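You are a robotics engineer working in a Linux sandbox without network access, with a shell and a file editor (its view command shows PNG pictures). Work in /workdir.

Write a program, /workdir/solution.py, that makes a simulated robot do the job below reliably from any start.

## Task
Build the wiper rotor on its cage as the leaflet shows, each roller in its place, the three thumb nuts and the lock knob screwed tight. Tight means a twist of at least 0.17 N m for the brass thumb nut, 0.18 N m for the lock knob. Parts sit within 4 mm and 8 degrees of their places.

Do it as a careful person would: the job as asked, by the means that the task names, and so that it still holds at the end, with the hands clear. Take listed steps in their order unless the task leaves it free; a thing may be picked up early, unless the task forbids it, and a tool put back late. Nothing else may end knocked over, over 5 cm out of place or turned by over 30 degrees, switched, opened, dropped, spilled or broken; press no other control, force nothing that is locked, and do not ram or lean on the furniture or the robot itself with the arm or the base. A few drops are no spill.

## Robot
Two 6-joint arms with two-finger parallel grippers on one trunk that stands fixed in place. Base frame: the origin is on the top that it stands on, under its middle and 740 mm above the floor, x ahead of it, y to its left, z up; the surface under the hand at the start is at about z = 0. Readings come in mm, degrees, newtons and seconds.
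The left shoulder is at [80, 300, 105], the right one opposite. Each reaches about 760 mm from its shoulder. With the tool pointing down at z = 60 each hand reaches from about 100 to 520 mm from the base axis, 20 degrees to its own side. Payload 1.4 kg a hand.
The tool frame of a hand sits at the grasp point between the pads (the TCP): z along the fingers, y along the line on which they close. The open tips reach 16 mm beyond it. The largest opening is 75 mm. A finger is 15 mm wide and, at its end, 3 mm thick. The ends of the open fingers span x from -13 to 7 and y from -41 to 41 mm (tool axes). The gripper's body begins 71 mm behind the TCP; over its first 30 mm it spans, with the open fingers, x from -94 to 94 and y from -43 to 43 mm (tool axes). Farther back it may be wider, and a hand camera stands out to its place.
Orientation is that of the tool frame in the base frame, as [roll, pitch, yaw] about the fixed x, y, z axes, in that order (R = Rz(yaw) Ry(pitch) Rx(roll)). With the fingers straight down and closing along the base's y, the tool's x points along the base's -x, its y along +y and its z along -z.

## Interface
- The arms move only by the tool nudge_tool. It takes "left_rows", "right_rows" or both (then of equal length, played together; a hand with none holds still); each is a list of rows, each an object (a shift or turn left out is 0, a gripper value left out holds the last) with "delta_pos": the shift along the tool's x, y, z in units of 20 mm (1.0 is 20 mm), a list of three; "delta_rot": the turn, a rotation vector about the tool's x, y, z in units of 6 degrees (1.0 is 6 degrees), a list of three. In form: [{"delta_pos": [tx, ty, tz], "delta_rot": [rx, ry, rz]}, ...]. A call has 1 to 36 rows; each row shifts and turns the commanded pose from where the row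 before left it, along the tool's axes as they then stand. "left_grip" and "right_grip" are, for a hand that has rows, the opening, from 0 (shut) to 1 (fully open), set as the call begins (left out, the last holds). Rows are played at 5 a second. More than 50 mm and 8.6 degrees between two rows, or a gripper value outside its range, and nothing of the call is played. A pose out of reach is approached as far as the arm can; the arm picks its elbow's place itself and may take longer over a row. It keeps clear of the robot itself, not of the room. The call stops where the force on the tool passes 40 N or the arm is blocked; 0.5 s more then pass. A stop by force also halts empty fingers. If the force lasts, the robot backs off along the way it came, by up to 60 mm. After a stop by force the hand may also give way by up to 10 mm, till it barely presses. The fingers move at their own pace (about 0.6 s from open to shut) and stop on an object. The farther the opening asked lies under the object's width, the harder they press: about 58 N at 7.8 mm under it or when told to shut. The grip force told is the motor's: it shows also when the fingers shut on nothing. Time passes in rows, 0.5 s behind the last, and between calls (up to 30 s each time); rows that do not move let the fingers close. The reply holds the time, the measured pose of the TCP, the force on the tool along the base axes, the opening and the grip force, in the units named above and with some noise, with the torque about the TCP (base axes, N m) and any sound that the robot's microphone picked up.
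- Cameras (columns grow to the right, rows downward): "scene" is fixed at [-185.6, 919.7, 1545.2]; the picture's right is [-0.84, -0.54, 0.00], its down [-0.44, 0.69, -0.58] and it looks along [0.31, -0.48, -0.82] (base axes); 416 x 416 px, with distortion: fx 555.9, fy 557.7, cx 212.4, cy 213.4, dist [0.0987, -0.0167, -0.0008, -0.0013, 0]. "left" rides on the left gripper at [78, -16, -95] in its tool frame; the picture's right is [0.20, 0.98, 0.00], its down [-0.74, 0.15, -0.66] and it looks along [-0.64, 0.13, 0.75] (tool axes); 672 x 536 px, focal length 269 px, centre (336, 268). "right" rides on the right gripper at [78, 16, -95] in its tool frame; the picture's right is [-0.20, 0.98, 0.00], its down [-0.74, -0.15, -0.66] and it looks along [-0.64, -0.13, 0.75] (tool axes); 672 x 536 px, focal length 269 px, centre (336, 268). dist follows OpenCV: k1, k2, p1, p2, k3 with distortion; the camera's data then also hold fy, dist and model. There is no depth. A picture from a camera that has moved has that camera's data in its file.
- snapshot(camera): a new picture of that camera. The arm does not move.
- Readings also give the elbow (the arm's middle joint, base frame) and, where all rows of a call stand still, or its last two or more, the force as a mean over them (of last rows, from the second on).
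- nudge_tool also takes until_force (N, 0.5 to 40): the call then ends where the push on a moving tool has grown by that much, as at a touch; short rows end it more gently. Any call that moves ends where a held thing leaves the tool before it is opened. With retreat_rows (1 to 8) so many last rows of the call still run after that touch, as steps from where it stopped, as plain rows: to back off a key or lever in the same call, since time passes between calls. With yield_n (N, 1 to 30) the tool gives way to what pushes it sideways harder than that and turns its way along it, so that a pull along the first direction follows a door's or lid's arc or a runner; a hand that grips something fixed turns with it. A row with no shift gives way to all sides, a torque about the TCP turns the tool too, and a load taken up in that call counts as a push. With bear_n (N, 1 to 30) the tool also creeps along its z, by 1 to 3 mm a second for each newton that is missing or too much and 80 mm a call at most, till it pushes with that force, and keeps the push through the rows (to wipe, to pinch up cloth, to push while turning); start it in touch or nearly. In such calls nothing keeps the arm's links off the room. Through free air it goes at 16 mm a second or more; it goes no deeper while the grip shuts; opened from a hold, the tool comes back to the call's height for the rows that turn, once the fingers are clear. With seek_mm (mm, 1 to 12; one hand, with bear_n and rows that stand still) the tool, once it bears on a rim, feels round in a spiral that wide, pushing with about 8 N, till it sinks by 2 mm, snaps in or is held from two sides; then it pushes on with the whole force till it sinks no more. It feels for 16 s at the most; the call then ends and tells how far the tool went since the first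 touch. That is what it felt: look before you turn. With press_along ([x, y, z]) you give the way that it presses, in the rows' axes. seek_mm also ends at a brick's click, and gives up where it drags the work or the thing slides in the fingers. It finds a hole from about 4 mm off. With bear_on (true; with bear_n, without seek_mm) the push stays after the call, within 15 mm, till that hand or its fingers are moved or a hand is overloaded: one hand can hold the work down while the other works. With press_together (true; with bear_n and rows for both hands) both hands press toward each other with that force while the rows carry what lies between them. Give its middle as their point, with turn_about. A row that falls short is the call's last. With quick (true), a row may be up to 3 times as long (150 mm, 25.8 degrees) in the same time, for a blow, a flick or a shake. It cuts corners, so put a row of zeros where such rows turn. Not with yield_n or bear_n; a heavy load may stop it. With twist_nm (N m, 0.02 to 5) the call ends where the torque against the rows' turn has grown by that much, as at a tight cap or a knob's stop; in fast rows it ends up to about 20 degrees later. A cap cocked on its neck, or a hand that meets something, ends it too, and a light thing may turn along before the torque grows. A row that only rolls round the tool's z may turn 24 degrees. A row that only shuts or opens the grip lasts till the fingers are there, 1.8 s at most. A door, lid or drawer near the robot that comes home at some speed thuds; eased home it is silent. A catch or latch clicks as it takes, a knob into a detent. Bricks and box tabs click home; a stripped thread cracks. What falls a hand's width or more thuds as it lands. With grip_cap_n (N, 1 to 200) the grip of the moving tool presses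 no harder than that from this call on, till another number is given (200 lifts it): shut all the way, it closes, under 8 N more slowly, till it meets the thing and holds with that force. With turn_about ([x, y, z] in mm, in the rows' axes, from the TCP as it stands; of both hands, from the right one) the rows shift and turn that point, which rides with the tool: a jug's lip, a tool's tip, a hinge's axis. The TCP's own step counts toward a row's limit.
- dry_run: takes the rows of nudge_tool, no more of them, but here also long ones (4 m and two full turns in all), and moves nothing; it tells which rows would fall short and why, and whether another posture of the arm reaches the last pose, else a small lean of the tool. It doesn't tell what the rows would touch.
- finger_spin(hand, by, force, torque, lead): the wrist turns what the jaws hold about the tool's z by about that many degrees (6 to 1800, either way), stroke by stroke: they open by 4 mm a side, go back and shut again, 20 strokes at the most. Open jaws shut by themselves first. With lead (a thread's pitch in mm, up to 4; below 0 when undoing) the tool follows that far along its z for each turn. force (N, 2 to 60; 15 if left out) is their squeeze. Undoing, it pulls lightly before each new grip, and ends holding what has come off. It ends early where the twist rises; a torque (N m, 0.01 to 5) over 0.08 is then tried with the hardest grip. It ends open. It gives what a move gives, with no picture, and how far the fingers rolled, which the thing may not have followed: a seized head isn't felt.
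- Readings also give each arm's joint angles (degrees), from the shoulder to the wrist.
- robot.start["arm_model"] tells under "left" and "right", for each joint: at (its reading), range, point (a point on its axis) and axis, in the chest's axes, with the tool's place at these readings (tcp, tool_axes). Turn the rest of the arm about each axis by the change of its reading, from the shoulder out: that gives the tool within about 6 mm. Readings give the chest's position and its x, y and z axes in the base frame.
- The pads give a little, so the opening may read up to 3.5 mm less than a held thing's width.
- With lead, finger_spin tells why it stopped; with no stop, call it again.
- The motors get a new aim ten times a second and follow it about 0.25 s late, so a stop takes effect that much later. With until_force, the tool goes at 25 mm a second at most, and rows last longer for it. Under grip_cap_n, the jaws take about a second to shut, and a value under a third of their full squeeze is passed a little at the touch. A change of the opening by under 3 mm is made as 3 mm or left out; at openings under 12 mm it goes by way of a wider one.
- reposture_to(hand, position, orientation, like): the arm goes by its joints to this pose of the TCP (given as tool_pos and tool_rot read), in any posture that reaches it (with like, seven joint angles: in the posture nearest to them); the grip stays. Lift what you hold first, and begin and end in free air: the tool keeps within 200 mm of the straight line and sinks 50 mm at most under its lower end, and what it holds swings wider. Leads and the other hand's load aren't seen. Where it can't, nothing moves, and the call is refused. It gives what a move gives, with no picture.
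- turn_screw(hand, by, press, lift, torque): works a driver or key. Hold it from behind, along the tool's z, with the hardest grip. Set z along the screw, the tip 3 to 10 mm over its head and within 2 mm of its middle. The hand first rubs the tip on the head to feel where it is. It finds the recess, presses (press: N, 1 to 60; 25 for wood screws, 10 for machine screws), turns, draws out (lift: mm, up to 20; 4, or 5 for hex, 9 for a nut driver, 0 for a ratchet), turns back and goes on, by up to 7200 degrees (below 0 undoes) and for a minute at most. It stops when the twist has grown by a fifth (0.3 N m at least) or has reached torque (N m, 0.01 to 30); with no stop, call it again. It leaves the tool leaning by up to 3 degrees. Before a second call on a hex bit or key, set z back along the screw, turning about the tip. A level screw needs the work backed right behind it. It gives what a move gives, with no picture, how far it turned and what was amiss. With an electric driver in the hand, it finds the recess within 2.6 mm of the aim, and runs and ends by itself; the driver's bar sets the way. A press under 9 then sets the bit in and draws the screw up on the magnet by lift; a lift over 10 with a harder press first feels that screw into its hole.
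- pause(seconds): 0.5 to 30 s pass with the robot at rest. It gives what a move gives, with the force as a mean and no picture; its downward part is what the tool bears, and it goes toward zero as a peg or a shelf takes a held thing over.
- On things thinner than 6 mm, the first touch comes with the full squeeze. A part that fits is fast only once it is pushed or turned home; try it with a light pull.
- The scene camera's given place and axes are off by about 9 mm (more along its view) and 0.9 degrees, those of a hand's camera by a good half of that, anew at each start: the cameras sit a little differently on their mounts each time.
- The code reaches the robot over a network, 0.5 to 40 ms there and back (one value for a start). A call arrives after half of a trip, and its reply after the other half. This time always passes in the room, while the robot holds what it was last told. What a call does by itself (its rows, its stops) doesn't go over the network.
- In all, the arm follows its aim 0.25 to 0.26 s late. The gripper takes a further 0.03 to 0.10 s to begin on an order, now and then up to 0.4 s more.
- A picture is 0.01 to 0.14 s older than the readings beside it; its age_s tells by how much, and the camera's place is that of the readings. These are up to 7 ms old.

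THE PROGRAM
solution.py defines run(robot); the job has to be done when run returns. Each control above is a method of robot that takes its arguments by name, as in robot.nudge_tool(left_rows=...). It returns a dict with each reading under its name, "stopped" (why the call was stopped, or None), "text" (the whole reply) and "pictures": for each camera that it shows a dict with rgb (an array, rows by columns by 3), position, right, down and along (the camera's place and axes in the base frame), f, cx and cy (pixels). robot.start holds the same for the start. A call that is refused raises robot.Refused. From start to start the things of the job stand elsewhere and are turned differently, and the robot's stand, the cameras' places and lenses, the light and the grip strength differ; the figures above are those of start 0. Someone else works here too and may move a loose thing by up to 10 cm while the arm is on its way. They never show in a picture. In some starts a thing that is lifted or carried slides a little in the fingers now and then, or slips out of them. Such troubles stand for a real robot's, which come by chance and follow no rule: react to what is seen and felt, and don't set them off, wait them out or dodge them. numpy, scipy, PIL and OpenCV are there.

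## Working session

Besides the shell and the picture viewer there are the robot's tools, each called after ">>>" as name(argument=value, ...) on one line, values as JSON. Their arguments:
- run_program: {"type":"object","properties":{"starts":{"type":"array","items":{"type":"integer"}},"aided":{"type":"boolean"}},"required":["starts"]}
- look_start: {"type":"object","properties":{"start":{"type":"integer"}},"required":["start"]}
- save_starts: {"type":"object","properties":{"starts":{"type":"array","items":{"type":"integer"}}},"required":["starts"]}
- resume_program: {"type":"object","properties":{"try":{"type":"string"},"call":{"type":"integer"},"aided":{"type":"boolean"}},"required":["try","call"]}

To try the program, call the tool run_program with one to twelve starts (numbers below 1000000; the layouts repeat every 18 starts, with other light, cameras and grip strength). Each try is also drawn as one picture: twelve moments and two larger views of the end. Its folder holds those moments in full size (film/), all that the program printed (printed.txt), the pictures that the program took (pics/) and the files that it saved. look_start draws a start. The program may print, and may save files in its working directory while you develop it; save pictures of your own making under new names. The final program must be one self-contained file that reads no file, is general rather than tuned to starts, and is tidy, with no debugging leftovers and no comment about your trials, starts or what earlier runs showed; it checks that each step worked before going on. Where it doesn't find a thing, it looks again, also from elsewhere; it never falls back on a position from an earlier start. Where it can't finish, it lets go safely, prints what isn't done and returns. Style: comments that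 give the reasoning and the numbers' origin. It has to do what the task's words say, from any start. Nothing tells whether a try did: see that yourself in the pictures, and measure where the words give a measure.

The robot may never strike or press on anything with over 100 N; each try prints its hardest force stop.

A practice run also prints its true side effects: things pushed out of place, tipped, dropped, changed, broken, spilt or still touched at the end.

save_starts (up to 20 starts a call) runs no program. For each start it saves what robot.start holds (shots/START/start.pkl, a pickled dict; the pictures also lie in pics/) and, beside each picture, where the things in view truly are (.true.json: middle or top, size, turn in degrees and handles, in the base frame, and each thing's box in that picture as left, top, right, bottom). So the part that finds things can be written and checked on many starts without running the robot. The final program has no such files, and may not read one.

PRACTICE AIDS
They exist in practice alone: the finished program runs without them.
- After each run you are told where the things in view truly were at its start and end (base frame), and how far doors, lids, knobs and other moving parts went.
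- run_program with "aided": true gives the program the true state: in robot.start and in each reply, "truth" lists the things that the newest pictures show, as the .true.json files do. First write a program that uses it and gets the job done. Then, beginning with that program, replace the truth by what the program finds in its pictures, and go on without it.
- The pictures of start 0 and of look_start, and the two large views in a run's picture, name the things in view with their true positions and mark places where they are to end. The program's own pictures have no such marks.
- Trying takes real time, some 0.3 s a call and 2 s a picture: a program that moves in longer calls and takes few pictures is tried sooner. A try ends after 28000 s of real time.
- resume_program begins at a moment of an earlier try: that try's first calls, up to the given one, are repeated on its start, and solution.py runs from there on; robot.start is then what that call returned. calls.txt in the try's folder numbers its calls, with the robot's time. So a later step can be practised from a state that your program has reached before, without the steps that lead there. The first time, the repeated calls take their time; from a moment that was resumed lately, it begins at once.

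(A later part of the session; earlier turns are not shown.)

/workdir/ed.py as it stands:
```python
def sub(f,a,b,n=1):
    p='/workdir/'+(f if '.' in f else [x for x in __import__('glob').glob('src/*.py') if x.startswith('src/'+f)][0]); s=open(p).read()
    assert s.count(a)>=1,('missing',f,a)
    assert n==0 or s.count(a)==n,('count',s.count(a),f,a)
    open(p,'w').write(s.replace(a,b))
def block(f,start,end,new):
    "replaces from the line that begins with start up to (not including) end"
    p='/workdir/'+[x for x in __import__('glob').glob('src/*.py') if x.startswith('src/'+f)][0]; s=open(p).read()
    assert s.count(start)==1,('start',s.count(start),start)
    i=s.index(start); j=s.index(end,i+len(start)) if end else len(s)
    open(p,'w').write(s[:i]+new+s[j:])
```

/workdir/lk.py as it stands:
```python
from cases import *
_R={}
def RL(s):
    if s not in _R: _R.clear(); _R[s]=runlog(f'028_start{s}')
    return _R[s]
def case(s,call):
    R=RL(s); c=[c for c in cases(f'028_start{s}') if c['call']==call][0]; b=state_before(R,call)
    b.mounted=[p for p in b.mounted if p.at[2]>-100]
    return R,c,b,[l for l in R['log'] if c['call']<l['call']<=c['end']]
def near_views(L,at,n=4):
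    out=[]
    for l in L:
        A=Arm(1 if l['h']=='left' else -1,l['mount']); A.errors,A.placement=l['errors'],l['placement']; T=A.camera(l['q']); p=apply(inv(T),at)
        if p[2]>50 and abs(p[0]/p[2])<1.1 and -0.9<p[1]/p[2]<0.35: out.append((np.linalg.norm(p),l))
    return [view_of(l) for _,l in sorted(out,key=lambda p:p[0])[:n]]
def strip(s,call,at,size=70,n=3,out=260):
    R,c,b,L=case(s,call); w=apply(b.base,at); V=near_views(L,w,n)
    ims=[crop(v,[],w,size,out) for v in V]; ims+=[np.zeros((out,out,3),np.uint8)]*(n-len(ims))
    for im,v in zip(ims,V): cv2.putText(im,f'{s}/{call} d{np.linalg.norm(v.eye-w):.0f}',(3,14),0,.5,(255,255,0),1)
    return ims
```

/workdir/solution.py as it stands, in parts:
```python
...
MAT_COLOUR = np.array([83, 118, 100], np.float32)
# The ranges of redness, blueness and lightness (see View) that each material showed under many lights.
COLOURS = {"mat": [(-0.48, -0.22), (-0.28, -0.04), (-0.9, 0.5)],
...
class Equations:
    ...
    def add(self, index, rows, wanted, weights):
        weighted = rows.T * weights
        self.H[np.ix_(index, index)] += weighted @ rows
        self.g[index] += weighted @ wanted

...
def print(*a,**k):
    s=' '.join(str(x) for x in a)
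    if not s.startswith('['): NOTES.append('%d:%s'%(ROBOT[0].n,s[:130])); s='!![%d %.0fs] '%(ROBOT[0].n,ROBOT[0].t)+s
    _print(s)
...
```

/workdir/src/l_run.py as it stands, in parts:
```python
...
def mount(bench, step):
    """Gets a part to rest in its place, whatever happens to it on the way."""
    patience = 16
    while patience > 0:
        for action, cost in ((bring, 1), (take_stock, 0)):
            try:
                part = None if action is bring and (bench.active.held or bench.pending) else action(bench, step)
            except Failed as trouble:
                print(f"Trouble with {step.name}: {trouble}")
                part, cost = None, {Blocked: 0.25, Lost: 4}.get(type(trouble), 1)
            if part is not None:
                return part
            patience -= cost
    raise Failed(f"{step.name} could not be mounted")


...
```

```bash
cd /workdir && cat src/e_move.py src/f_calib.py src/g_survey.py
```

```text
# ---------------------------------------------------------------- keeping clear of things


def surface(thing, spacing=5.0):
    """Points all over a thing, in the world."""
    rings = []
    for x, y, radius, bottom, top, bore in thing.shape.solids:
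        levels = np.linspace(bottom, top, int((top - bottom) / spacing) + 2)
        lids = [(r, z) for r in np.arange(bore, radius - 2, spacing) for z in (bottom, top)]
        for r, z in [(radius, z) for z in levels] + lids:
            rings.append(circle(r, z, (x, y), max(6, int(2 * np.pi * r / spacing)))[:, :3])
    return apply(thing.T, np.vstack(rings))


def limb_balls(arm, q):
    """The arm behind the gripper as a row of balls: their middles in the world and their radii."""
    places, axes, T = arm.chain(arm.true_joints(q))
    limbs = [(places[0] - Z * 90, places[0], 50), (places[1], places[2], 45), (places[2], places[3], 45),
             (places[3], places[4], 42), (places[4], places[4] + 55 * arm.side * axes[4], 35),
             (places[4], apply(T, [-44, 0, -110]), 34),
             (apply(T, [-15, 0, -125]), apply(T @ arm.told_mount, [0, 0, -25]), 12)]
    middles = [np.linspace(a, b, int(np.linalg.norm(b - a) / (0.6 * r)) + 2) for a, b, r in limbs]
    return apply(arm.foot(), np.vstack(middles)), np.repeat([r for _, _, r in limbs], [len(m) for m in middles])


CAMERA_BOX = box((-16, 16), (-16, 16), (2, -36))  # in the camera's frame
TIP_FACES, ROOT_FACES, CARRIAGE_FACES, CAMERA_FACES = map(faces, (FINGER_TIP, FINGER_ROOT, CARRIAGE, CAMERA_BOX))


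def outside(planes, points):
    """How far the nearest point is from a convex body, at the least."""
    return (points @ planes[:, :3].T + planes[:, 3]).max(axis=1).min(initial=99.0)


def balls(*rods):
    """Rows of balls (x, y, z, radius) along rods, each given by its two ends and its radius."""
    return np.vstack([np.c_[np.linspace(a, b, count), np.full(count, radius)] for a, b, radius in rods
                      for count in [int(math.dist(a, b) / max(0.6 * radius, 9)) + 2]])


# The robot keeps its hands out of some room round its own body.  These sizes, and those in from_robot, are fitted
# to where dry_run draws the line; they give it to about 8 mm.  They are for the right hand, in its tool frame.
FINGER_BALLS = balls(((8, 5, 17), (9, 25, -41), 0), ((-7, 5, 17), (-60, 25, -41), 0), ((2, 19, -65), (-90, 19, -65), 11))
HAND_BALLS = balls(*[((-8, y, -80), (-85, y, -80), 16) for y in (31, -31)], ((-44, 0, -110), (-44, 0, -166), 34),
                   ((85, 25, -112), (90, 16, -116), 14), ((0, 5, -111), (76, 10, -105), 11))
TRUNK_LEAN = np.array([-0.28, 0, 1])


def from_robot(arm, q, gap):
    """How far the hand stays outside the room that the robot keeps free round itself.  The other arm counts as parked."""
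    places, axes, T = arm.chain(q)
    finger, above = FINGER_BALLS + [0, gap / 2, 0, 0], 60 * arm.side * axes[4]
    hand = np.vstack([finger, finger * [1, -1, 1, 1], HAND_BALLS * [1, -arm.side, 1, 1]])
    wrist = balls((places[3], places[4], 32), (places[3] + above, places[4] + above, 38))
    points, radii = np.vstack([apply(T, hand[:, :3]), wrist[:, :3]]), np.r_[hand[:, 3], wrist[:, 3]]
    # How far each point is beyond the sides and the top of an arm's foot (a box) and of the trunk's (a drum).
    x, y, z = points.T
    feet = [abs(x - 60) - 34, abs(abs(y) - 300) - 104, z - 57], [np.hypot(x, y) - 49, z - 48]
    away = [np.linalg.norm(np.maximum(beyond, 0), axis=0) + np.minimum(np.max(beyond, axis=0), 0) for beyond in feet]
    away.append(from_line(points, np.array([21, 0, 50]), np.array([-243, 0, 700])) - 18)
    for shoulder, pivot, elbow in (places[:3], arm.parked[:3] * [1, -1, 1]):
        away += [from_line(points, 2 * shoulder - pivot, pivot) - 44, from_line(points, pivot, elbow) - 42]
    return (np.array(away) - radii).min()


class Obstacles:
    """Points on everything that a hand has to keep clear of."""

    def __init__(self, points):
        self.points = np.vstack(points)
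        self.nudge = 0.0  # by how much the fingertips may push things aside
        self.tree = cKDTree(self.points)

    def from_gripper(self, arm, T, gap):
        """The least distance of gripper and camera from things; for all but the fingertips also from the table."""
        near = self.points[self.tree.query_ball_point(apply(T, [0, 0, -60]), 170)]
        local = apply(inv(T), near)
        folded = np.c_[local[:, 0], abs(local[:, 1]) - gap / 2, local[:, 2]]
        camera = T @ arm.told_mount
        return min(outside(TIP_FACES, folded) + self.nudge, outside(ROOT_FACES, folded), outside(CARRIAGE_FACES, local),
                   outside(CAMERA_FACES, apply(inv(camera), near)),
                   apply(camera, CAMERA_BOX)[:, 2].min(), apply(T, np.vstack(gripper_outline(gap)[2:]))[:, 2].min())

    def from_limbs(self, arm, q):
        middles, radii = limb_balls(arm, q)
        moving = slice(8, None)  # the first balls are the arm's foot and shoulder
        return min((self.tree.query(middles[moving], distance_upper_bound=150)[0] - radii[moving]).min(),
                   (middles[moving, 2] - radii[moving]).min())

    def from_arm(self, arm, q, gap):
        return min(self.from_gripper(arm, arm.tool(q), gap), self.from_limbs(arm, q), from_robot(arm, q, gap) + 7)

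    def clearance(self, arm, q, gap, load=None):
        """The least distance of the arm, and of a load given by points in the tool frame, from things and table."""
        T = arm.tool(q)
        least = min(self.from_arm(arm, q, gap), apply(T, [0, 0, 16])[2])
        if load is not None:
            load = apply(T, load)
            least = min(least, self.tree.query(load, distance_upper_bound=60)[0].min(), load[:, 2].min())
        return least


# ---------------------------------------------------------------- moving a hand

# Shoulder, elbow and wrist angles that carry the hand about 250 and 370 mm above the table.
HIGH_POSTURES = np.array([[-5.0, 80, 85], [-20, 80, 70]])
# A joint's turn by one degree moves the hand by about so many mm.
LEVER = np.array([7.0, 7, 6, 4.5, 3.5, 2.5])


def span(q0, q1):
    return float(np.linalg.norm((q1 - q0) * LEVER))


def eased(count):
    """Shares of a way that begin and end slowly, so that the trailing arm neither cuts corners nor swings."""
    rows = np.arange(count)
    pace = np.minimum(np.minimum(rows, rows[::-1]) * 0.4 + 0.25, 1)
    return np.cumsum(pace) / pace.sum()


class Hand:
    def __init__(self, robot, name):
        self.robot, self.name = robot, name
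        start = robot.start
        picture = start["pictures"][name]
        camera = pose(picture["position"], np.array([picture["right"], picture["down"], picture["along"]]).T)
        self.arm = Arm(1 if name == "left" else -1, inv(self.told_pose(start)) @ camera)
        self.note(start)
        # Rows go on from the last commanded pose, which no reading gives; "aim" keeps track of it.
        self.aim = self.q.copy()
        self.lag = np.zeros(6)  # by how much the aim has to lead the readings
        self.opening = self.gap
        self.held = None  # a Thing whose pose is in the tool frame
        self.refused = []  # postures that have not worked out in the present step

    def told_pose(self, reply):
        roll, pitch, yaw = reply[self.name + "_tool_rot"]
        return pose(reply[self.name + "_tool_pos"], rmat(Z * yaw) @ rmat(Y * pitch) @ rmat(X * roll))

    def note(self, reply):
        self.reply = reply
        # The tool's pose is read to 0.1 mm, which is finer than the joints' own readings of 0.1 degrees.
        self.q = self.arm.read_joints(self.told_pose(reply))
        if self.q is None:
            self.q = np.delete(np.array(reply[self.name + "_joint angles"], float), 2)
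        self.gap = reply[self.name + "_finger_gap"]
        self.force = np.array(reply.get(self.name + "_mean force", reply[self.name + "_contact_force"]), float)
        self.torque = np.array(reply[self.name + "_ft_torque"], float)

    @property
    def tool(self):
        return self.arm.tool(self.q)

    @property
    def goal(self):
        """The world pose that the tool was last sent to."""
        return self.arm.tool(self.aim - self.lag)

    def holds(self):
        """Whether shut fingers have a part between them: all parts read 17 mm or more, the rods 8."""
        return self.gap > 12

    def look(self):
        picture = self.robot.snapshot(camera=self.name)["pictures"][self.name]
        return View(self.arm, self.q, self.gap, picture)

    def length(self, q0, q1):
        """The way between two postures as a share of the longest row, 50 mm or 8.6 degrees, less a margin."""
        step = between(self.arm.read_pose(q0), self.arm.read_pose(q1))
        return max(np.linalg.norm(step[:3]) / 49, np.linalg.norm(step[3:]) / 8.45)

    def rows(self, goals):
        poses = [self.arm.read_pose(q) for q in [self.aim] + [q + self.lag for q in goals]]
        steps = [inv(a) @ b for a, b in zip(poses, poses[1:])]
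        return {self.name + "_rows": [{"delta_pos": (s[:3, 3] / 20).tolist(), "delta_rot": (rvec(s) / 6).tolist()} for s in steps]}

    def play(self, goals, opening=None, **options):
        """Sends the hand through joint readings, one a row.  Returns why it ended early, or None."""
        if opening is not None:
            self.opening = opening
            options[self.name + "_grip"] = float(np.clip(opening / 75, 0, 1))
        goals = [q for a, b in zip([self.aim - self.lag] + goals, goals) for q in np.linspace(a, b, 2 + int(self.length(a, b)))[1:]]
        for first in range(0, len(goals), 36):
            some = goals[first:first + 36]
            aims = [self.aim] + [q + self.lag for q in some]
            try:
                self.note(self.robot.nudge_tool(**self.rows(some), **options))
            except self.robot.Refused as refusal:
                return str(refusal)
            self.aim = aims[-1]
            short = re.search(r".*(out of reach|short by).*", self.reply["text"])
            why = self.reply["stopped"] or (short and short.group(0))
            if short:
                self.refused.append(goals[-1])
            if why:
                # The command is left about where the tool got to on its way.
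                way = np.vstack([np.linspace(a, b, 20) for a, b in zip(aims, aims[1:])])
                self.aim = self.q if "the measured one" in why else min(way, key=lambda q: span(q, self.q))
                return why
        return None

    def allowed(self, goals):
        """Whether the robot will go through these readings.  Where they come near its body, it is asked."""
        if min(from_robot(self.arm, q, self.opening) for q in goals) > 25:
            return True
        some = [goals[i] for i in np.unique(np.linspace(0, len(goals) - 1, 36).round().astype(int))]
        return "short" not in self.robot.dry_run(**self.rows(some))["text"]

    def still(self, rows):
        return [self.aim - self.lag] * rows

    def move(self, goals, opening=None):
        why = self.play(goals, opening)
        if why:
            raise Failed(f"the {self.name} arm was stopped: {why}")

    def grip(self, opening):
        self.move(self.still(4), opening)

    def joint_rows(self, q0, q1):
        # A row may have 50 mm and 8.6 degrees.  A part is carried at half that pace, so as not to fling it.
        longest = 48 if self.held is None else 24
        for count in range(int(span(q0, q1) / 80) + 2, 400):
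            goals = [q0 + share * (q1 - q0) for share in eased(count)]
            poses = [self.arm.read_pose(q) for q in [q0] + goals]
            steps = np.array([between(a, b) for a, b in zip(poses, poses[1:])])
            if np.linalg.norm(steps[:, :3], axis=1).max() < longest and np.linalg.norm(steps[:, 3:], axis=1).max() < 8.4:
                return goals

    def line_rows(self, T, step):
        """Readings along the straight line to the world pose T; None if the arm cannot follow it."""
        start = self.goal
        twist = between(start, T)
        count = int(max(np.linalg.norm(twist[:3]) / step, np.linalg.norm(twist[3:]) / 4)) + 1
        goals = [self.arm.solve(twisted(start, twist * (i + 1) / count), 0.3) for i in range(count)]
        return None if any(q is None for q in goals) else goals

    def line(self, T, step=12.0):
        goals = self.line_rows(T, step)
        if goals is None:
            raise Failed(f"the {self.name} arm cannot follow a straight line from here")
        self.move(goals)

    def posture(self, T):
        q = self.arm.solve(T, 0.3)
        if q is None:
            raise Failed(f"the {self.name} arm cannot reach far enough")
        return q

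    def route(self, target, obstacles, gap, margin=25.0):
        """The corners of a short way in joint space that keeps the margin, save near its two ends."""
        start = self.aim - self.lag
        load = None if self.held is None else surface(self.held, 8)
        ends = [(q, obstacles.clearance(self.arm, q, gap, load)) for q in (start, target)]
        known = {}

        def free(a, b):
            def allowed(q):
                needed = min([margin] + [clear - 1.5 + margin / 200 * span(q, end) for end, clear in ends])
                return obstacles.clearance(self.arm, q, gap, load) >= needed
            key = a.tobytes() + b.tobytes()
            if key not in known:
                way = np.linspace(a, b, int(span(a, b) / 20) + 2)[1:]
                known[key] = all(map(allowed, way[2::5])) and all(map(allowed, way))
            return known[key]

        def raised(share, height, posture):
            q = start + share * (target - start)
            q[1:4] += height * (posture - q[1:4])
            return q

        lifts = [(0.2, HIGH_POSTURES[0])] + [(height, posture) for posture in HIGH_POSTURES for height in (0.4, 0.7, 1)]
        ways = [[]] + [[raised(share, *lift)] for share in np.linspace(0, 1, 5) for lift in lifts]
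        ways += [[raised(a, *first), raised(1 - b, *second)] for a in (0, 0.2) for b in (0, 0.2)
                 for first in lifts for second in lifts]
        # In a tight corner the hand first has to back out, straight up or along its fingers; likewise at the other end.
        exits = [[out for T in [self.arm.tool(q)] for by in (Z, -T[:3, 2], Z - T[:3, 2]) for length in (45, 90)
                  for out in [self.arm.solve(shifted(T, unit(by) * length))] if out is not None and free(q, out)]
                 for q in (start, target)]
        ways.sort(key=lambda way: sum(map(span, [start] + way, way + [target])))
        # Where none of these will do, ways by chance may.
        chance = np.random.default_rng(0)

        def detour():
            middle = [raised(share, *lifts[chance.integers(7)]) + chance.normal(0, chance.choice([1, 100]) / LEVER)
                      for share in np.sort(chance.random(chance.integers(1, 3)))]
            first, last = ([out[chance.integers(len(out))]] if out else [] for out in exits)
            return first + middle + last

        for way in ways + [detour() for _ in range(400)]:
            if all(room(q) > 1 and q[2] > 32 for q in way) and all(map(free, [start] + way, way + [target])):
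                return way + [target]
        return None

    def travel(self, target, obstacles, opening=None, then=()):
        """Goes to a posture by a free way, provided that the robot will also go on to the postures in "then"."""
        gap = max(self.gap, self.opening, opening or 0)
        corners = self.route(target, obstacles, gap) or self.route(target, obstacles, gap, 12)
        if corners is None:
            self.refused.append(target)
            raise Blocked(f"there is no free way for the {self.name} arm")
        starts = [self.aim - self.lag] + corners
        rows = [q for a, b in zip(starts, corners) for q in self.joint_rows(a, b)]
        if then and opening is not None and from_robot(self.arm, then[-1], opening) < 25 and opening != self.opening:
            self.grip(opening)
        if not self.allowed(rows + list(then)):
            self.refused.append(([target] + list(then))[-1])
            raise Blocked(f"the {self.name} arm would come too near the robot's body")
        self.settle(target, rows, opening)

    def approach_rows(self, q):
        """A last small swing into q that is the same each time, so that friction and play always lie alike.

        Shoulder, elbow and wrist pitch turn as they do when the hand goes down, which is what comes next.
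        """
        lower = self.arm.solve(shifted(self.arm.tool(q), -Z * 3), -5)
        sense = np.ones(6) if lower is None else np.where(lower < q, -1.0, 1.0)
        sense[[0, 4, 5]] = 1
        back = q - sense * np.minimum([0.9, 0.7, 0.9, 0.9, 1.0, 1.0], np.maximum(np.where(sense > 0, q - LOW, HIGH - q) - 0.5, 0))
        return sense, [back, back] + [back + share * (q - back) for share in (0.4, 0.7, 0.9, 1, 1)]

    def settle(self, q, rows=(), opening=None):
        """Plays the rows, then swings into q.  Returns the twist by which the tool missed it."""
        sense, swing = self.approach_rows(q)
        # Coming in like that, each joint stays about a third of a degree short of its command.
        self.lag = 0.33 * sense
        self.move(list(rows) + swing, opening)
        # What is left over is mostly a drift of the command; booking it so takes it out of the next move.
        self.aim = self.q + self.lag
        return between(self.tool, self.arm.tool(q))


# ---------------------------------------------------------------- calibration

# What a calibrated arm still misses in a single picture (mm and degrees).
SLACK = np.array([0.4, 0.4, 0.4, 0.08, 0.08, 0.08])


def blobs(mask, least):
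    count, _, stats, middles = cv2.connectedComponentsWithStats(mask)
    return [middles[i] for i in range(1, count) if stats[i, cv2.CC_STAT_AREA] >= least]


def find_dots(view):
    """The pixels of the red and the yellow dot and the jig's pose that they give, or None.

    Brown rollers, brass nuts and the leaflet's drawings have like colours, so a pair counts only at about
    the right distance and with the grey plate round both dots.
    """
    reds, yellows, grey = blobs(view.coloured("red dot"), 8), blobs(view.coloured("yellow dot"), 8), view.coloured("grey")
    apart = DOTS["red"] - DOTS["yellow"]
    plate = np.vstack([circle(14, 10, DOTS[name])[:, :3] for name in ("red", "yellow")]
                      + [polygon([(0, -72), (55, -72), (55, 72), (0, 72)], 10, 10)[:, :3]])
    best, found = 0.7, None
    for pair in ([red, yellow] for red in reds for yellow in yellows):
        a, b = view.on_level(pair, 10)
        scale = np.linalg.norm(a - b) / np.linalg.norm(apart)
        if not 0.8 < scale < 1.25:
            continue
        turn = rmat(Z * (heading(a - b) - heading(apart)))
        T = pose((a + b) / 2 - turn @ (DOTS["red"] + DOTS["yellow"]) / 2 * [scale, scale, 1], turn)
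        pixel, _ = view.locate(apply(T, plate * [scale, scale, 1]))
        score = grey[pixel].mean()
        if score > best:
            best, found = score, (np.array(pair), T)
    return found


def error_rows(function, errors):
    """The twist of a pose for a unit change of each of the arm's errors."""
    here = function(errors)
    return np.array([between(here, function(errors + step)) for step in 0.01 * np.eye(len(errors))]).T / 0.01


def calibrate_on_dots(arm, sightings):
    """The first, rough fit of the arm's errors: to the middles of two dots in each picture."""
    dots = np.array([DOTS["red"], DOTS["yellow"]])
    index = np.arange(len(arm.errors))
    for noise in (20, 10, 5, 3, 2, 1.5, 1.5):
        equations = Equations(len(index))
        equations.expect(index, ERROR_MEAN - arm.errors, ERROR_SPREAD)
        for view, pixels in sightings:
            def seen(errors):
                view.T = arm.camera(view.q, errors)
                return view.project(dots)[0].ravel()
            rows = np.array([seen(arm.errors + step) - seen(arm.errors) for step in 0.01 * np.eye(len(index))]).T / 0.01
            missed = pixels.ravel() - seen(arm.errors)
            equations.add(index, rows, missed, 1 / (noise ** 2 + missed ** 2))
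        arm.errors = arm.errors + equations.solve()


def fingers_in(view):
    """The two fingers as things, where the calibration puts them."""
    return [Thing("finger", finger_shape(sign), view.tool @ pose(Y * sign * view.gap / 2)) for sign in (1, -1)]


def calibrate_on_edges(arm, views, finger_views, jig, reaches):
    """Fits the arm's errors, along with each picture's slack, to the edges of the jig and of the fingers."""
    own = np.arange(len(arm.errors))
    slack_index = len(own) + np.arange(6 * len(views)).reshape(-1, 6)
    chains = [error_rows(lambda e: arm.camera(view.q, e), arm.errors) for view in views]
    for reach in reaches:
        equations = Equations(len(own) + slack_index.size)
        equations.expect(own, ERROR_MEAN - arm.errors, ERROR_SPREAD)
        for view, chain, index in zip(views, chains, slack_index):
            view.update(view.slack)
            equations.expect(index, -view.slack, SLACK)
            match = Match(view, jig, reach)
            rows = -match.rows(view.eye)
            equations.add(np.r_[own, index], np.c_[rows @ chain, rows], match.offset, match.weights())
        for view in finger_views:
            to_world = np.kron(np.eye(2), view.tool[:3, :3])
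            for finger in fingers_in(view):
                match = Match(view, finger, 2 * reach, masked=False)
                equations.add(own[MOUNT], -match.rows(view.eye) @ to_world, match.offset, match.weights())
        step = equations.solve()
        arm.errors = arm.errors + step[own]
        for view, index in zip(views, slack_index):
            view.slack = view.slack + step[index]
    for view in views:
        view.update(view.slack)


# ---------------------------------------------------------------- the first look round

# The camera looks straight down from about 420 mm; the first joint then sweeps it over the table.
SURVEY_POSTURE = np.array([0.0, -3, 82, 86, 50, 90])
SURVEY_SWINGS = np.arange(-125, 44, 28)


def sweep(swings):
    return [SURVEY_POSTURE + [swing, 0, 0, 0, 0, 0] for swing in swings]


def raise_hand(hand):
    """Straight up from the start, where the fingers may hang between the rods; the tool leans as reach demands."""
    T = hand.goal
    hand.line(pose([T[0, 3], T[1, 3], 240], tool_turn(0, 22)))


def first_obstacles(hand, other):
    """Before the table is known, all of it counts as high as the rods, and its far side as a wall (the leaflet)."""
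    x, y = np.mgrid[-200:700:12, -900:900:12].reshape(2, -1)
    lid = np.c_[x, y, np.full(x.size, ROD_TOP)][np.hypot(x - 60, abs(y) - 300) > 190]
    y, z = np.mgrid[-900:900:12, 180:400:12].reshape(2, -1)
    wall = np.c_[np.full(y.size, 600), y, z]
    # The first joints' zero errors of a few degrees turn each arm's idea of the base frame, so the trunk counts thicker.
    others = [trunk_points(22), apply(inv(other.arm.foot()), arm_points(other.arm, other.q, other.gap))]
    return Obstacles([apply(hand.arm.foot(), points) for points in [lid, wall] + others])


def trunk_points(extra=0.0):
    """The trunk in the base frame: a pole that leans back, on a round foot."""
    foot, pole = (surface(Thing("trunk", Shape([drum(radius + extra, 0, top)]), np.eye(4)), 8) for radius, top in ((48, 35), (26, 700)))
    return np.vstack([foot, pole + pole[:, 2:] * (TRUNK_LEAN - Z)])


# The thin plate that the left arm stands on, in the base frame.
FOOT_PLATE = np.mgrid[24:97:6, 201:400:6, 1:2].reshape(3, -1).T


def arm_points(arm, q, gap):
    """Points all over an arm and its hand, in the world."""
    middles, radii = limb_balls(arm, q)
    skin = unit(box((-1, 0, 1), (-1, 0, 1), (-1, 0, 1)))
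    corners = np.vstack(gripper_outline(gap) + [apply(arm.told_mount, CAMERA_BOX)])
    gripper = ((corners[:, None] + corners[None, ::3]) / 2).reshape(-1, 3)
    return np.vstack([(middles[:, None] + radii[:, None, None] * skin).reshape(-1, 3), apply(arm.tool(q), gripper)])


def pictures_from(hand, postures, obstacles, opening):
    """Pictures from those of the postures that the hand can get to."""
    views = []
    for q in postures:
        try:
            hand.travel(q, obstacles, opening)
        except Blocked:
            continue
        views.append(hand.look())
    return views


def jig_postures(hand, obstacles, count):
    """Postures from which the jig shows above the fingers, as unlike each other as can be, in a short round."""
    chance = np.random.default_rng(1)
    middle, found = apply(inv(hand.arm.foot()), Z * 10), []
    for q in chance.uniform([-30, -25, 40, 25, 45, -105], [66, 50, 130, 85, 135, 105], (30000, 6)):
        jig = apply(inv(hand.arm.read_pose(q) @ hand.arm.told_mount), middle)
        if (150 < jig[2] and np.linalg.norm(jig) < 400 and abs(jig[0]) < 0.7 * jig[2] and -0.65 < jig[1] / jig[2] < -0.2
                and obstacles.clearance(hand.arm, q, 75) > 35):
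            found.append(q)
        if len(found) == 80:
            break
    chosen = [hand.q]
    for _ in range(min(count, len(found))):
        chosen.append(max(found, key=lambda q: min(span(q, c) for c in chosen)))
    postures = [chosen.pop(0)]
    while chosen:
        postures.append(chosen.pop(int(np.argmin([span(postures[-1], q) for q in chosen]))))
    return postures[1:]


def place_arm(arm, views):
    """Puts the arm roughly into the jig's frame, by the dots in the views."""
    sightings = [(view, dots) for view in views for dots in [find_dots(view)] if dots]
    places = np.array([T[:2, 3] for _, (_, T) in sightings])
    apart = np.linalg.norm(places[:, None] - places, axis=2)
    best = np.minimum(apart, 80).sum(axis=1).argmin()
    T = sightings[best][1][1]
    arm.placement = inv(pose([T[0, 3], T[1, 3], 0], T[:3, :3])) @ arm.placement
    calibrate_on_dots(arm, [(view, pixels) for (view, (pixels, _)), far in zip(sightings, apart[best]) if far < 80])
    for view in views:
        view.update()


def look_round(hand, other):
    """Surveys the table with shut fingers, which hide least, then calibrates the arm on close views of the jig."""
    views = []
    for swings in (SURVEY_SWINGS, SURVEY_SWINGS[:1:-1] - 14, SURVEY_SWINGS + 7):
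        views += pictures_from(hand, sweep(swings), first_obstacles(hand, other), 0)
        if not any(map(find_dots, views)):
            continue
        place_arm(hand.arm, views)
        obstacles = first_obstacles(hand, other)
        close = pictures_from(hand, jig_postures(hand, obstacles, 8), obstacles, 75)
        views += close
        hand.travel(PARKED, obstacles)
        place_arm(hand.arm, views)
        calibrate_on_edges(hand.arm, views, [], PLATE, (6, 5, 4, 3))
        calibrate_on_edges(hand.arm, views, close, JIG, (4, 3, 3, 2, 2))
        # A sound calibration puts four in five of the jig's edges within a pixel of where they show.
        if share_of([Match(view, JIG, 2) for view in close], 1) > 0.6:
            return views
    raise Failed(f"the {hand.name} arm could not be calibrated on the jig")
```

```bash
cd /workdir && python3 - <<'E'
from ed import *
sub('c','''# The ranges of redness, blueness and lightness (see View) that each material showed under many lights.''','''# The ranges of redness, blueness and lightness (see View) of each material, from its shaded side to its lit one.''')
E
cat > final.py <<'E'
# builds solution.py without the development statements
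import glob,ast,re,symtable,builtins
s=''.join(open(f).read() for f in sorted(glob.glob('/workdir/src/*.py'))).rstrip()+'\n'
lines=s.split('\n'); drop=set()
for n in ast.walk(ast.parse(s)):
    if isinstance(n,ast.Expr) and isinstance(n.value,ast.Call) and getattr(n.value.func,'id','') in ('LOG_','STROKE_','BEGIN_'): drop|=set(range(n.lineno-1,n.end_lineno))
    if isinstance(n,ast.Assign) and lines[n.lineno-1].strip() in ('part.score = score','first = share'): drop.add(n.lineno-1)
s='\n'.join(l for i,l in enumerate(lines) if i not in drop)
compile(s,'solution.py','exec'); open('/workdir/solution.py','w').write(s); print(len(s.split('\n')),'lines; longest',max(map(len,s.split('\n'))))
top=symtable.symtable(s,'s','exec'); known={x.get_name() for x in top.get_symbols() if x.is_assigned() or x.is_imported() or x.is_namespace()}
def walk(t):
    for x in t.get_symbols():
        if x.is_global() and x.is_referenced() and x.get_name() not in known|set(dir(builtins)): print('UNDEFINED',x.get_name(),'in',t.get_name())
    for c in t.get_children(): walk(c)
walk(top)
for name in known:
    if len(re.findall(r'\b'+name+r'\b',s))<2 and name!='run': print('UNUSED',name)
for n in ast.walk(ast.parse(s)):
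    if isinstance(n,ast.FunctionDef):
        if len(re.findall(r'\b'+n.name+r'\b',s))<2 and n.name not in('run','__init__'): print('UNUSED',n.name)
        names=[m for m in ast.walk(n) if isinstance(m,ast.Name)]
        for v in {m.id for m in names if isinstance(m.ctx,ast.Store)}|{a.arg for a in n.args.args}:
            if v not in ('_','self') and not any(m.id==v and isinstance(m.ctx,ast.Load) for m in names): print('UNUSED local',v,'in',n.name)
    if isinstance(n,ast.Attribute) and isinstance(n.ctx,ast.Store) and len(re.findall(r'\.'+n.attr+r'\b',s))<2: print('UNUSED attribute',n.attr)
E
python3 final.py; grep -n -i -E 'trial|start [0-9]|earlier run|debug|practice' solution.py; grep -n 'print(' solution.py; cat v/rep_sp.txt v/rep_nut.txt
```

```text
2473 lines; longest 145
UNUSED attribute pixels
2263:            print(f"While lowering {step.name}: {trouble}")
2405:        print(f"{step.name} " + (f"has hung up {part.at[2] - step.rest:.0f} mm too high" if part.upright else "is upside down"))
2420:                print(f"Trouble with {step.name}: {trouble}")
2435:            print(f"Trouble in screwing {step.name}: {trouble}")
2443:                print(f"Not sure that {step.name} is tight: the fingers slip before they feel it")
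2466:        print(f"Gave up: {trouble}.  Not done: " + "; ".join(step.name for step in steps))
2472:        print(f"The hands could not be cleared away: {trouble}")
54 621 thumb nu found 6/7 thumb  0.85 [554, -333, 10]t0 gone [] | [569, -323, 7]t0 6s
54 660 thumb nu found 6/7 thumb  0.93 [370, -432, 10]t0 gone [] | [388, -426, 7]t0 [188, -98, 7]t0 7s
55 420 thumb nu found 6/8 thumb  0.60 [201, 71, 10]t45 gone [] | 5s
```

```bash
cd /workdir && python3 - <<'E'
from ed import *
sub('final.py',"compile(s,","s=s.replace('self.points, self.pixels, self.reach = points, pixels, reach','self.points, self.reach = points, reach')\ncompile(s,")
sub('l','''    except Failed as trouble:
        print(f"Gave up: {trouble}.''','''    except Exception as trouble:
        # Whatever the cause, the hands still have to let go and get clear.
        print(f"Gave up: {trouble}.''')
E
python3 final.py; sleep 240; cat v/rep_sp.txt v/rep_nut.txt | cut -c1-150
```

```text
2474 lines; longest 145
56 236 drive sp found 5/5 drive  0.83 [491, -421, 21]t0 gone [] | [492, -427, 37]t0 24s
56 255 drive sp found 5/5 drive  0.80 [454, -348, 25]t114 gone [] | [461, -336, 26]t114 23s
57 200 drive sp found 19/19 drive  0.77 [492, -260, 20]t0 gone [] | [499, -238, 37]t0 114s
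57 249 drive sp found 6/6 drive  0.76 [531, -160, 24]t113 gone [] | [529, -128, 12]t112 26s
58 392 drive sp found 6/6 guide  0.75 [280, -202, 18]t16 short  0.70 [361, -84, 23]t90 drive  0.60 [287, -267, 23]t112 gone ['shor', 'guid'] | [268, -
58 441 drive sp found 6/7 short  0.80 [360, -78, 20]t90 guide  0.76 [269, -204, 18]t12 drive  0.75 [349, -331, 24]t112 gone ['shor', 'guid'] | [333, -
59 199 drive sp found 6/6 drive  0.77 [345, -31, 27]t12 gone ['medi'] | [331, -21, 41]t12 20s
54 621 thumb nu found 6/7 thumb  0.85 [554, -333, 10]t0 gone [] | [569, -323, 7]t0 6s
54 660 thumb nu found 6/7 thumb  0.93 [370, -432, 10]t0 gone [] | [388, -426, 7]t0 [188, -98, 7]t0 7s
55 420 thumb nu found 6/8 thumb  0.60 [201, 71, 10]t45 gone [] | 5s
55 460 thumb nu found 6/7 thumb  0.95 [480, -170, 9]t0 gone [] | 16s
55 1088 lock kno found 4/4 lock k 0.91 [241, -134, 11]t0 gone [] | 6s
55 1109 lock kno found 6/6 lock k 0.91 [322, -174, 8]t180 gone [] | 9s
56 522 thumb nu found 4/4 thumb  0.70 [394, -200, 22]t90 gone [] | 9s
56 554 thumb nu found 6/6 thumb  0.95 [349, -46, 10]t0 gone [] | [347, -47, 7]t0 16s
56 718 lock kno found 5/5 spread 0.89 [350, -499, 2]t0 lock k 0.87 [275, -331, 10]t0 gone ['spre'] | 17s
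56 737 lock kno found 5/5 spread 0.89 [350, -499, 2]t0 lock k 0.86 [307, -310, 10]t0 gone ['spre'] | 19s
57 535 thumb nu found 6/6 thumb  0.82 [263, -38, 6]t180 gone [] | [256, -31, 7]t180 9s
57 573 thumb nu found 6/7 thumb  0.75 [346, 323, 10]t0 gone [] | [327, 331, 7]t0 13s
57 1109 lock kno found 17/17 long r 0.82 [122, 68, 10]t90 short  0.77 [243, 255, 9]t90 short  0.76 [221, 281, 9]t90 lock k 0.75 [436, -270, 7]t180 gon
57 1193 lock kno found 6/6 lock k 0.83 [302, -113, 8]t180 gone [] | 11s
59 292 thumb nu found 3/3 thumb  0.95 [288, 65, 10]t0 long r 0.92 [271, -44, 11]t90 gone ['long'] | 8s
59 324 thumb nu found 5/5 medium 0.95 [477, 385, 17]t0 thumb  0.78 [471, 240, 6]t180 gone ['medi'] | 15s
59 654 lock kno found 3/3 lock k 0.89 [259, 21, 11]t0 long r 0.89 [271, -44, 12]t90 gone ['long'] | 8s
59 669 lock kno found 6/16 long r 0.88 [271, -47, 10]t90 medium 0.66 [474, 379, 16]t0 lock k 0.58 [550, 351, 29]t91 gone ['medi', 'long'] | 20s
60 407 thumb nu found 6/7 thumb  0.78 [496, -204, 6]t180 gone [] | [481, -222, 7]t180 9s
60 446 thumb nu found 6/6 thumb  0.92 [277, -18, 10]t0 gone [] | 10s
60 1327 lock kno found 4/4 lock k 0.85 [267, 1, 8]t180 thumb  0.76 [472, -191, 5]t180 gone ['thum'] | 12s
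```

```bash
cd /workdir && pkill -f rep.py; cp -r src old/src_032; cp solution.py old/final_032.py; grep -c -E 'LOG_|STROKE_|BEGIN_' solution.py
```

```text
0
```

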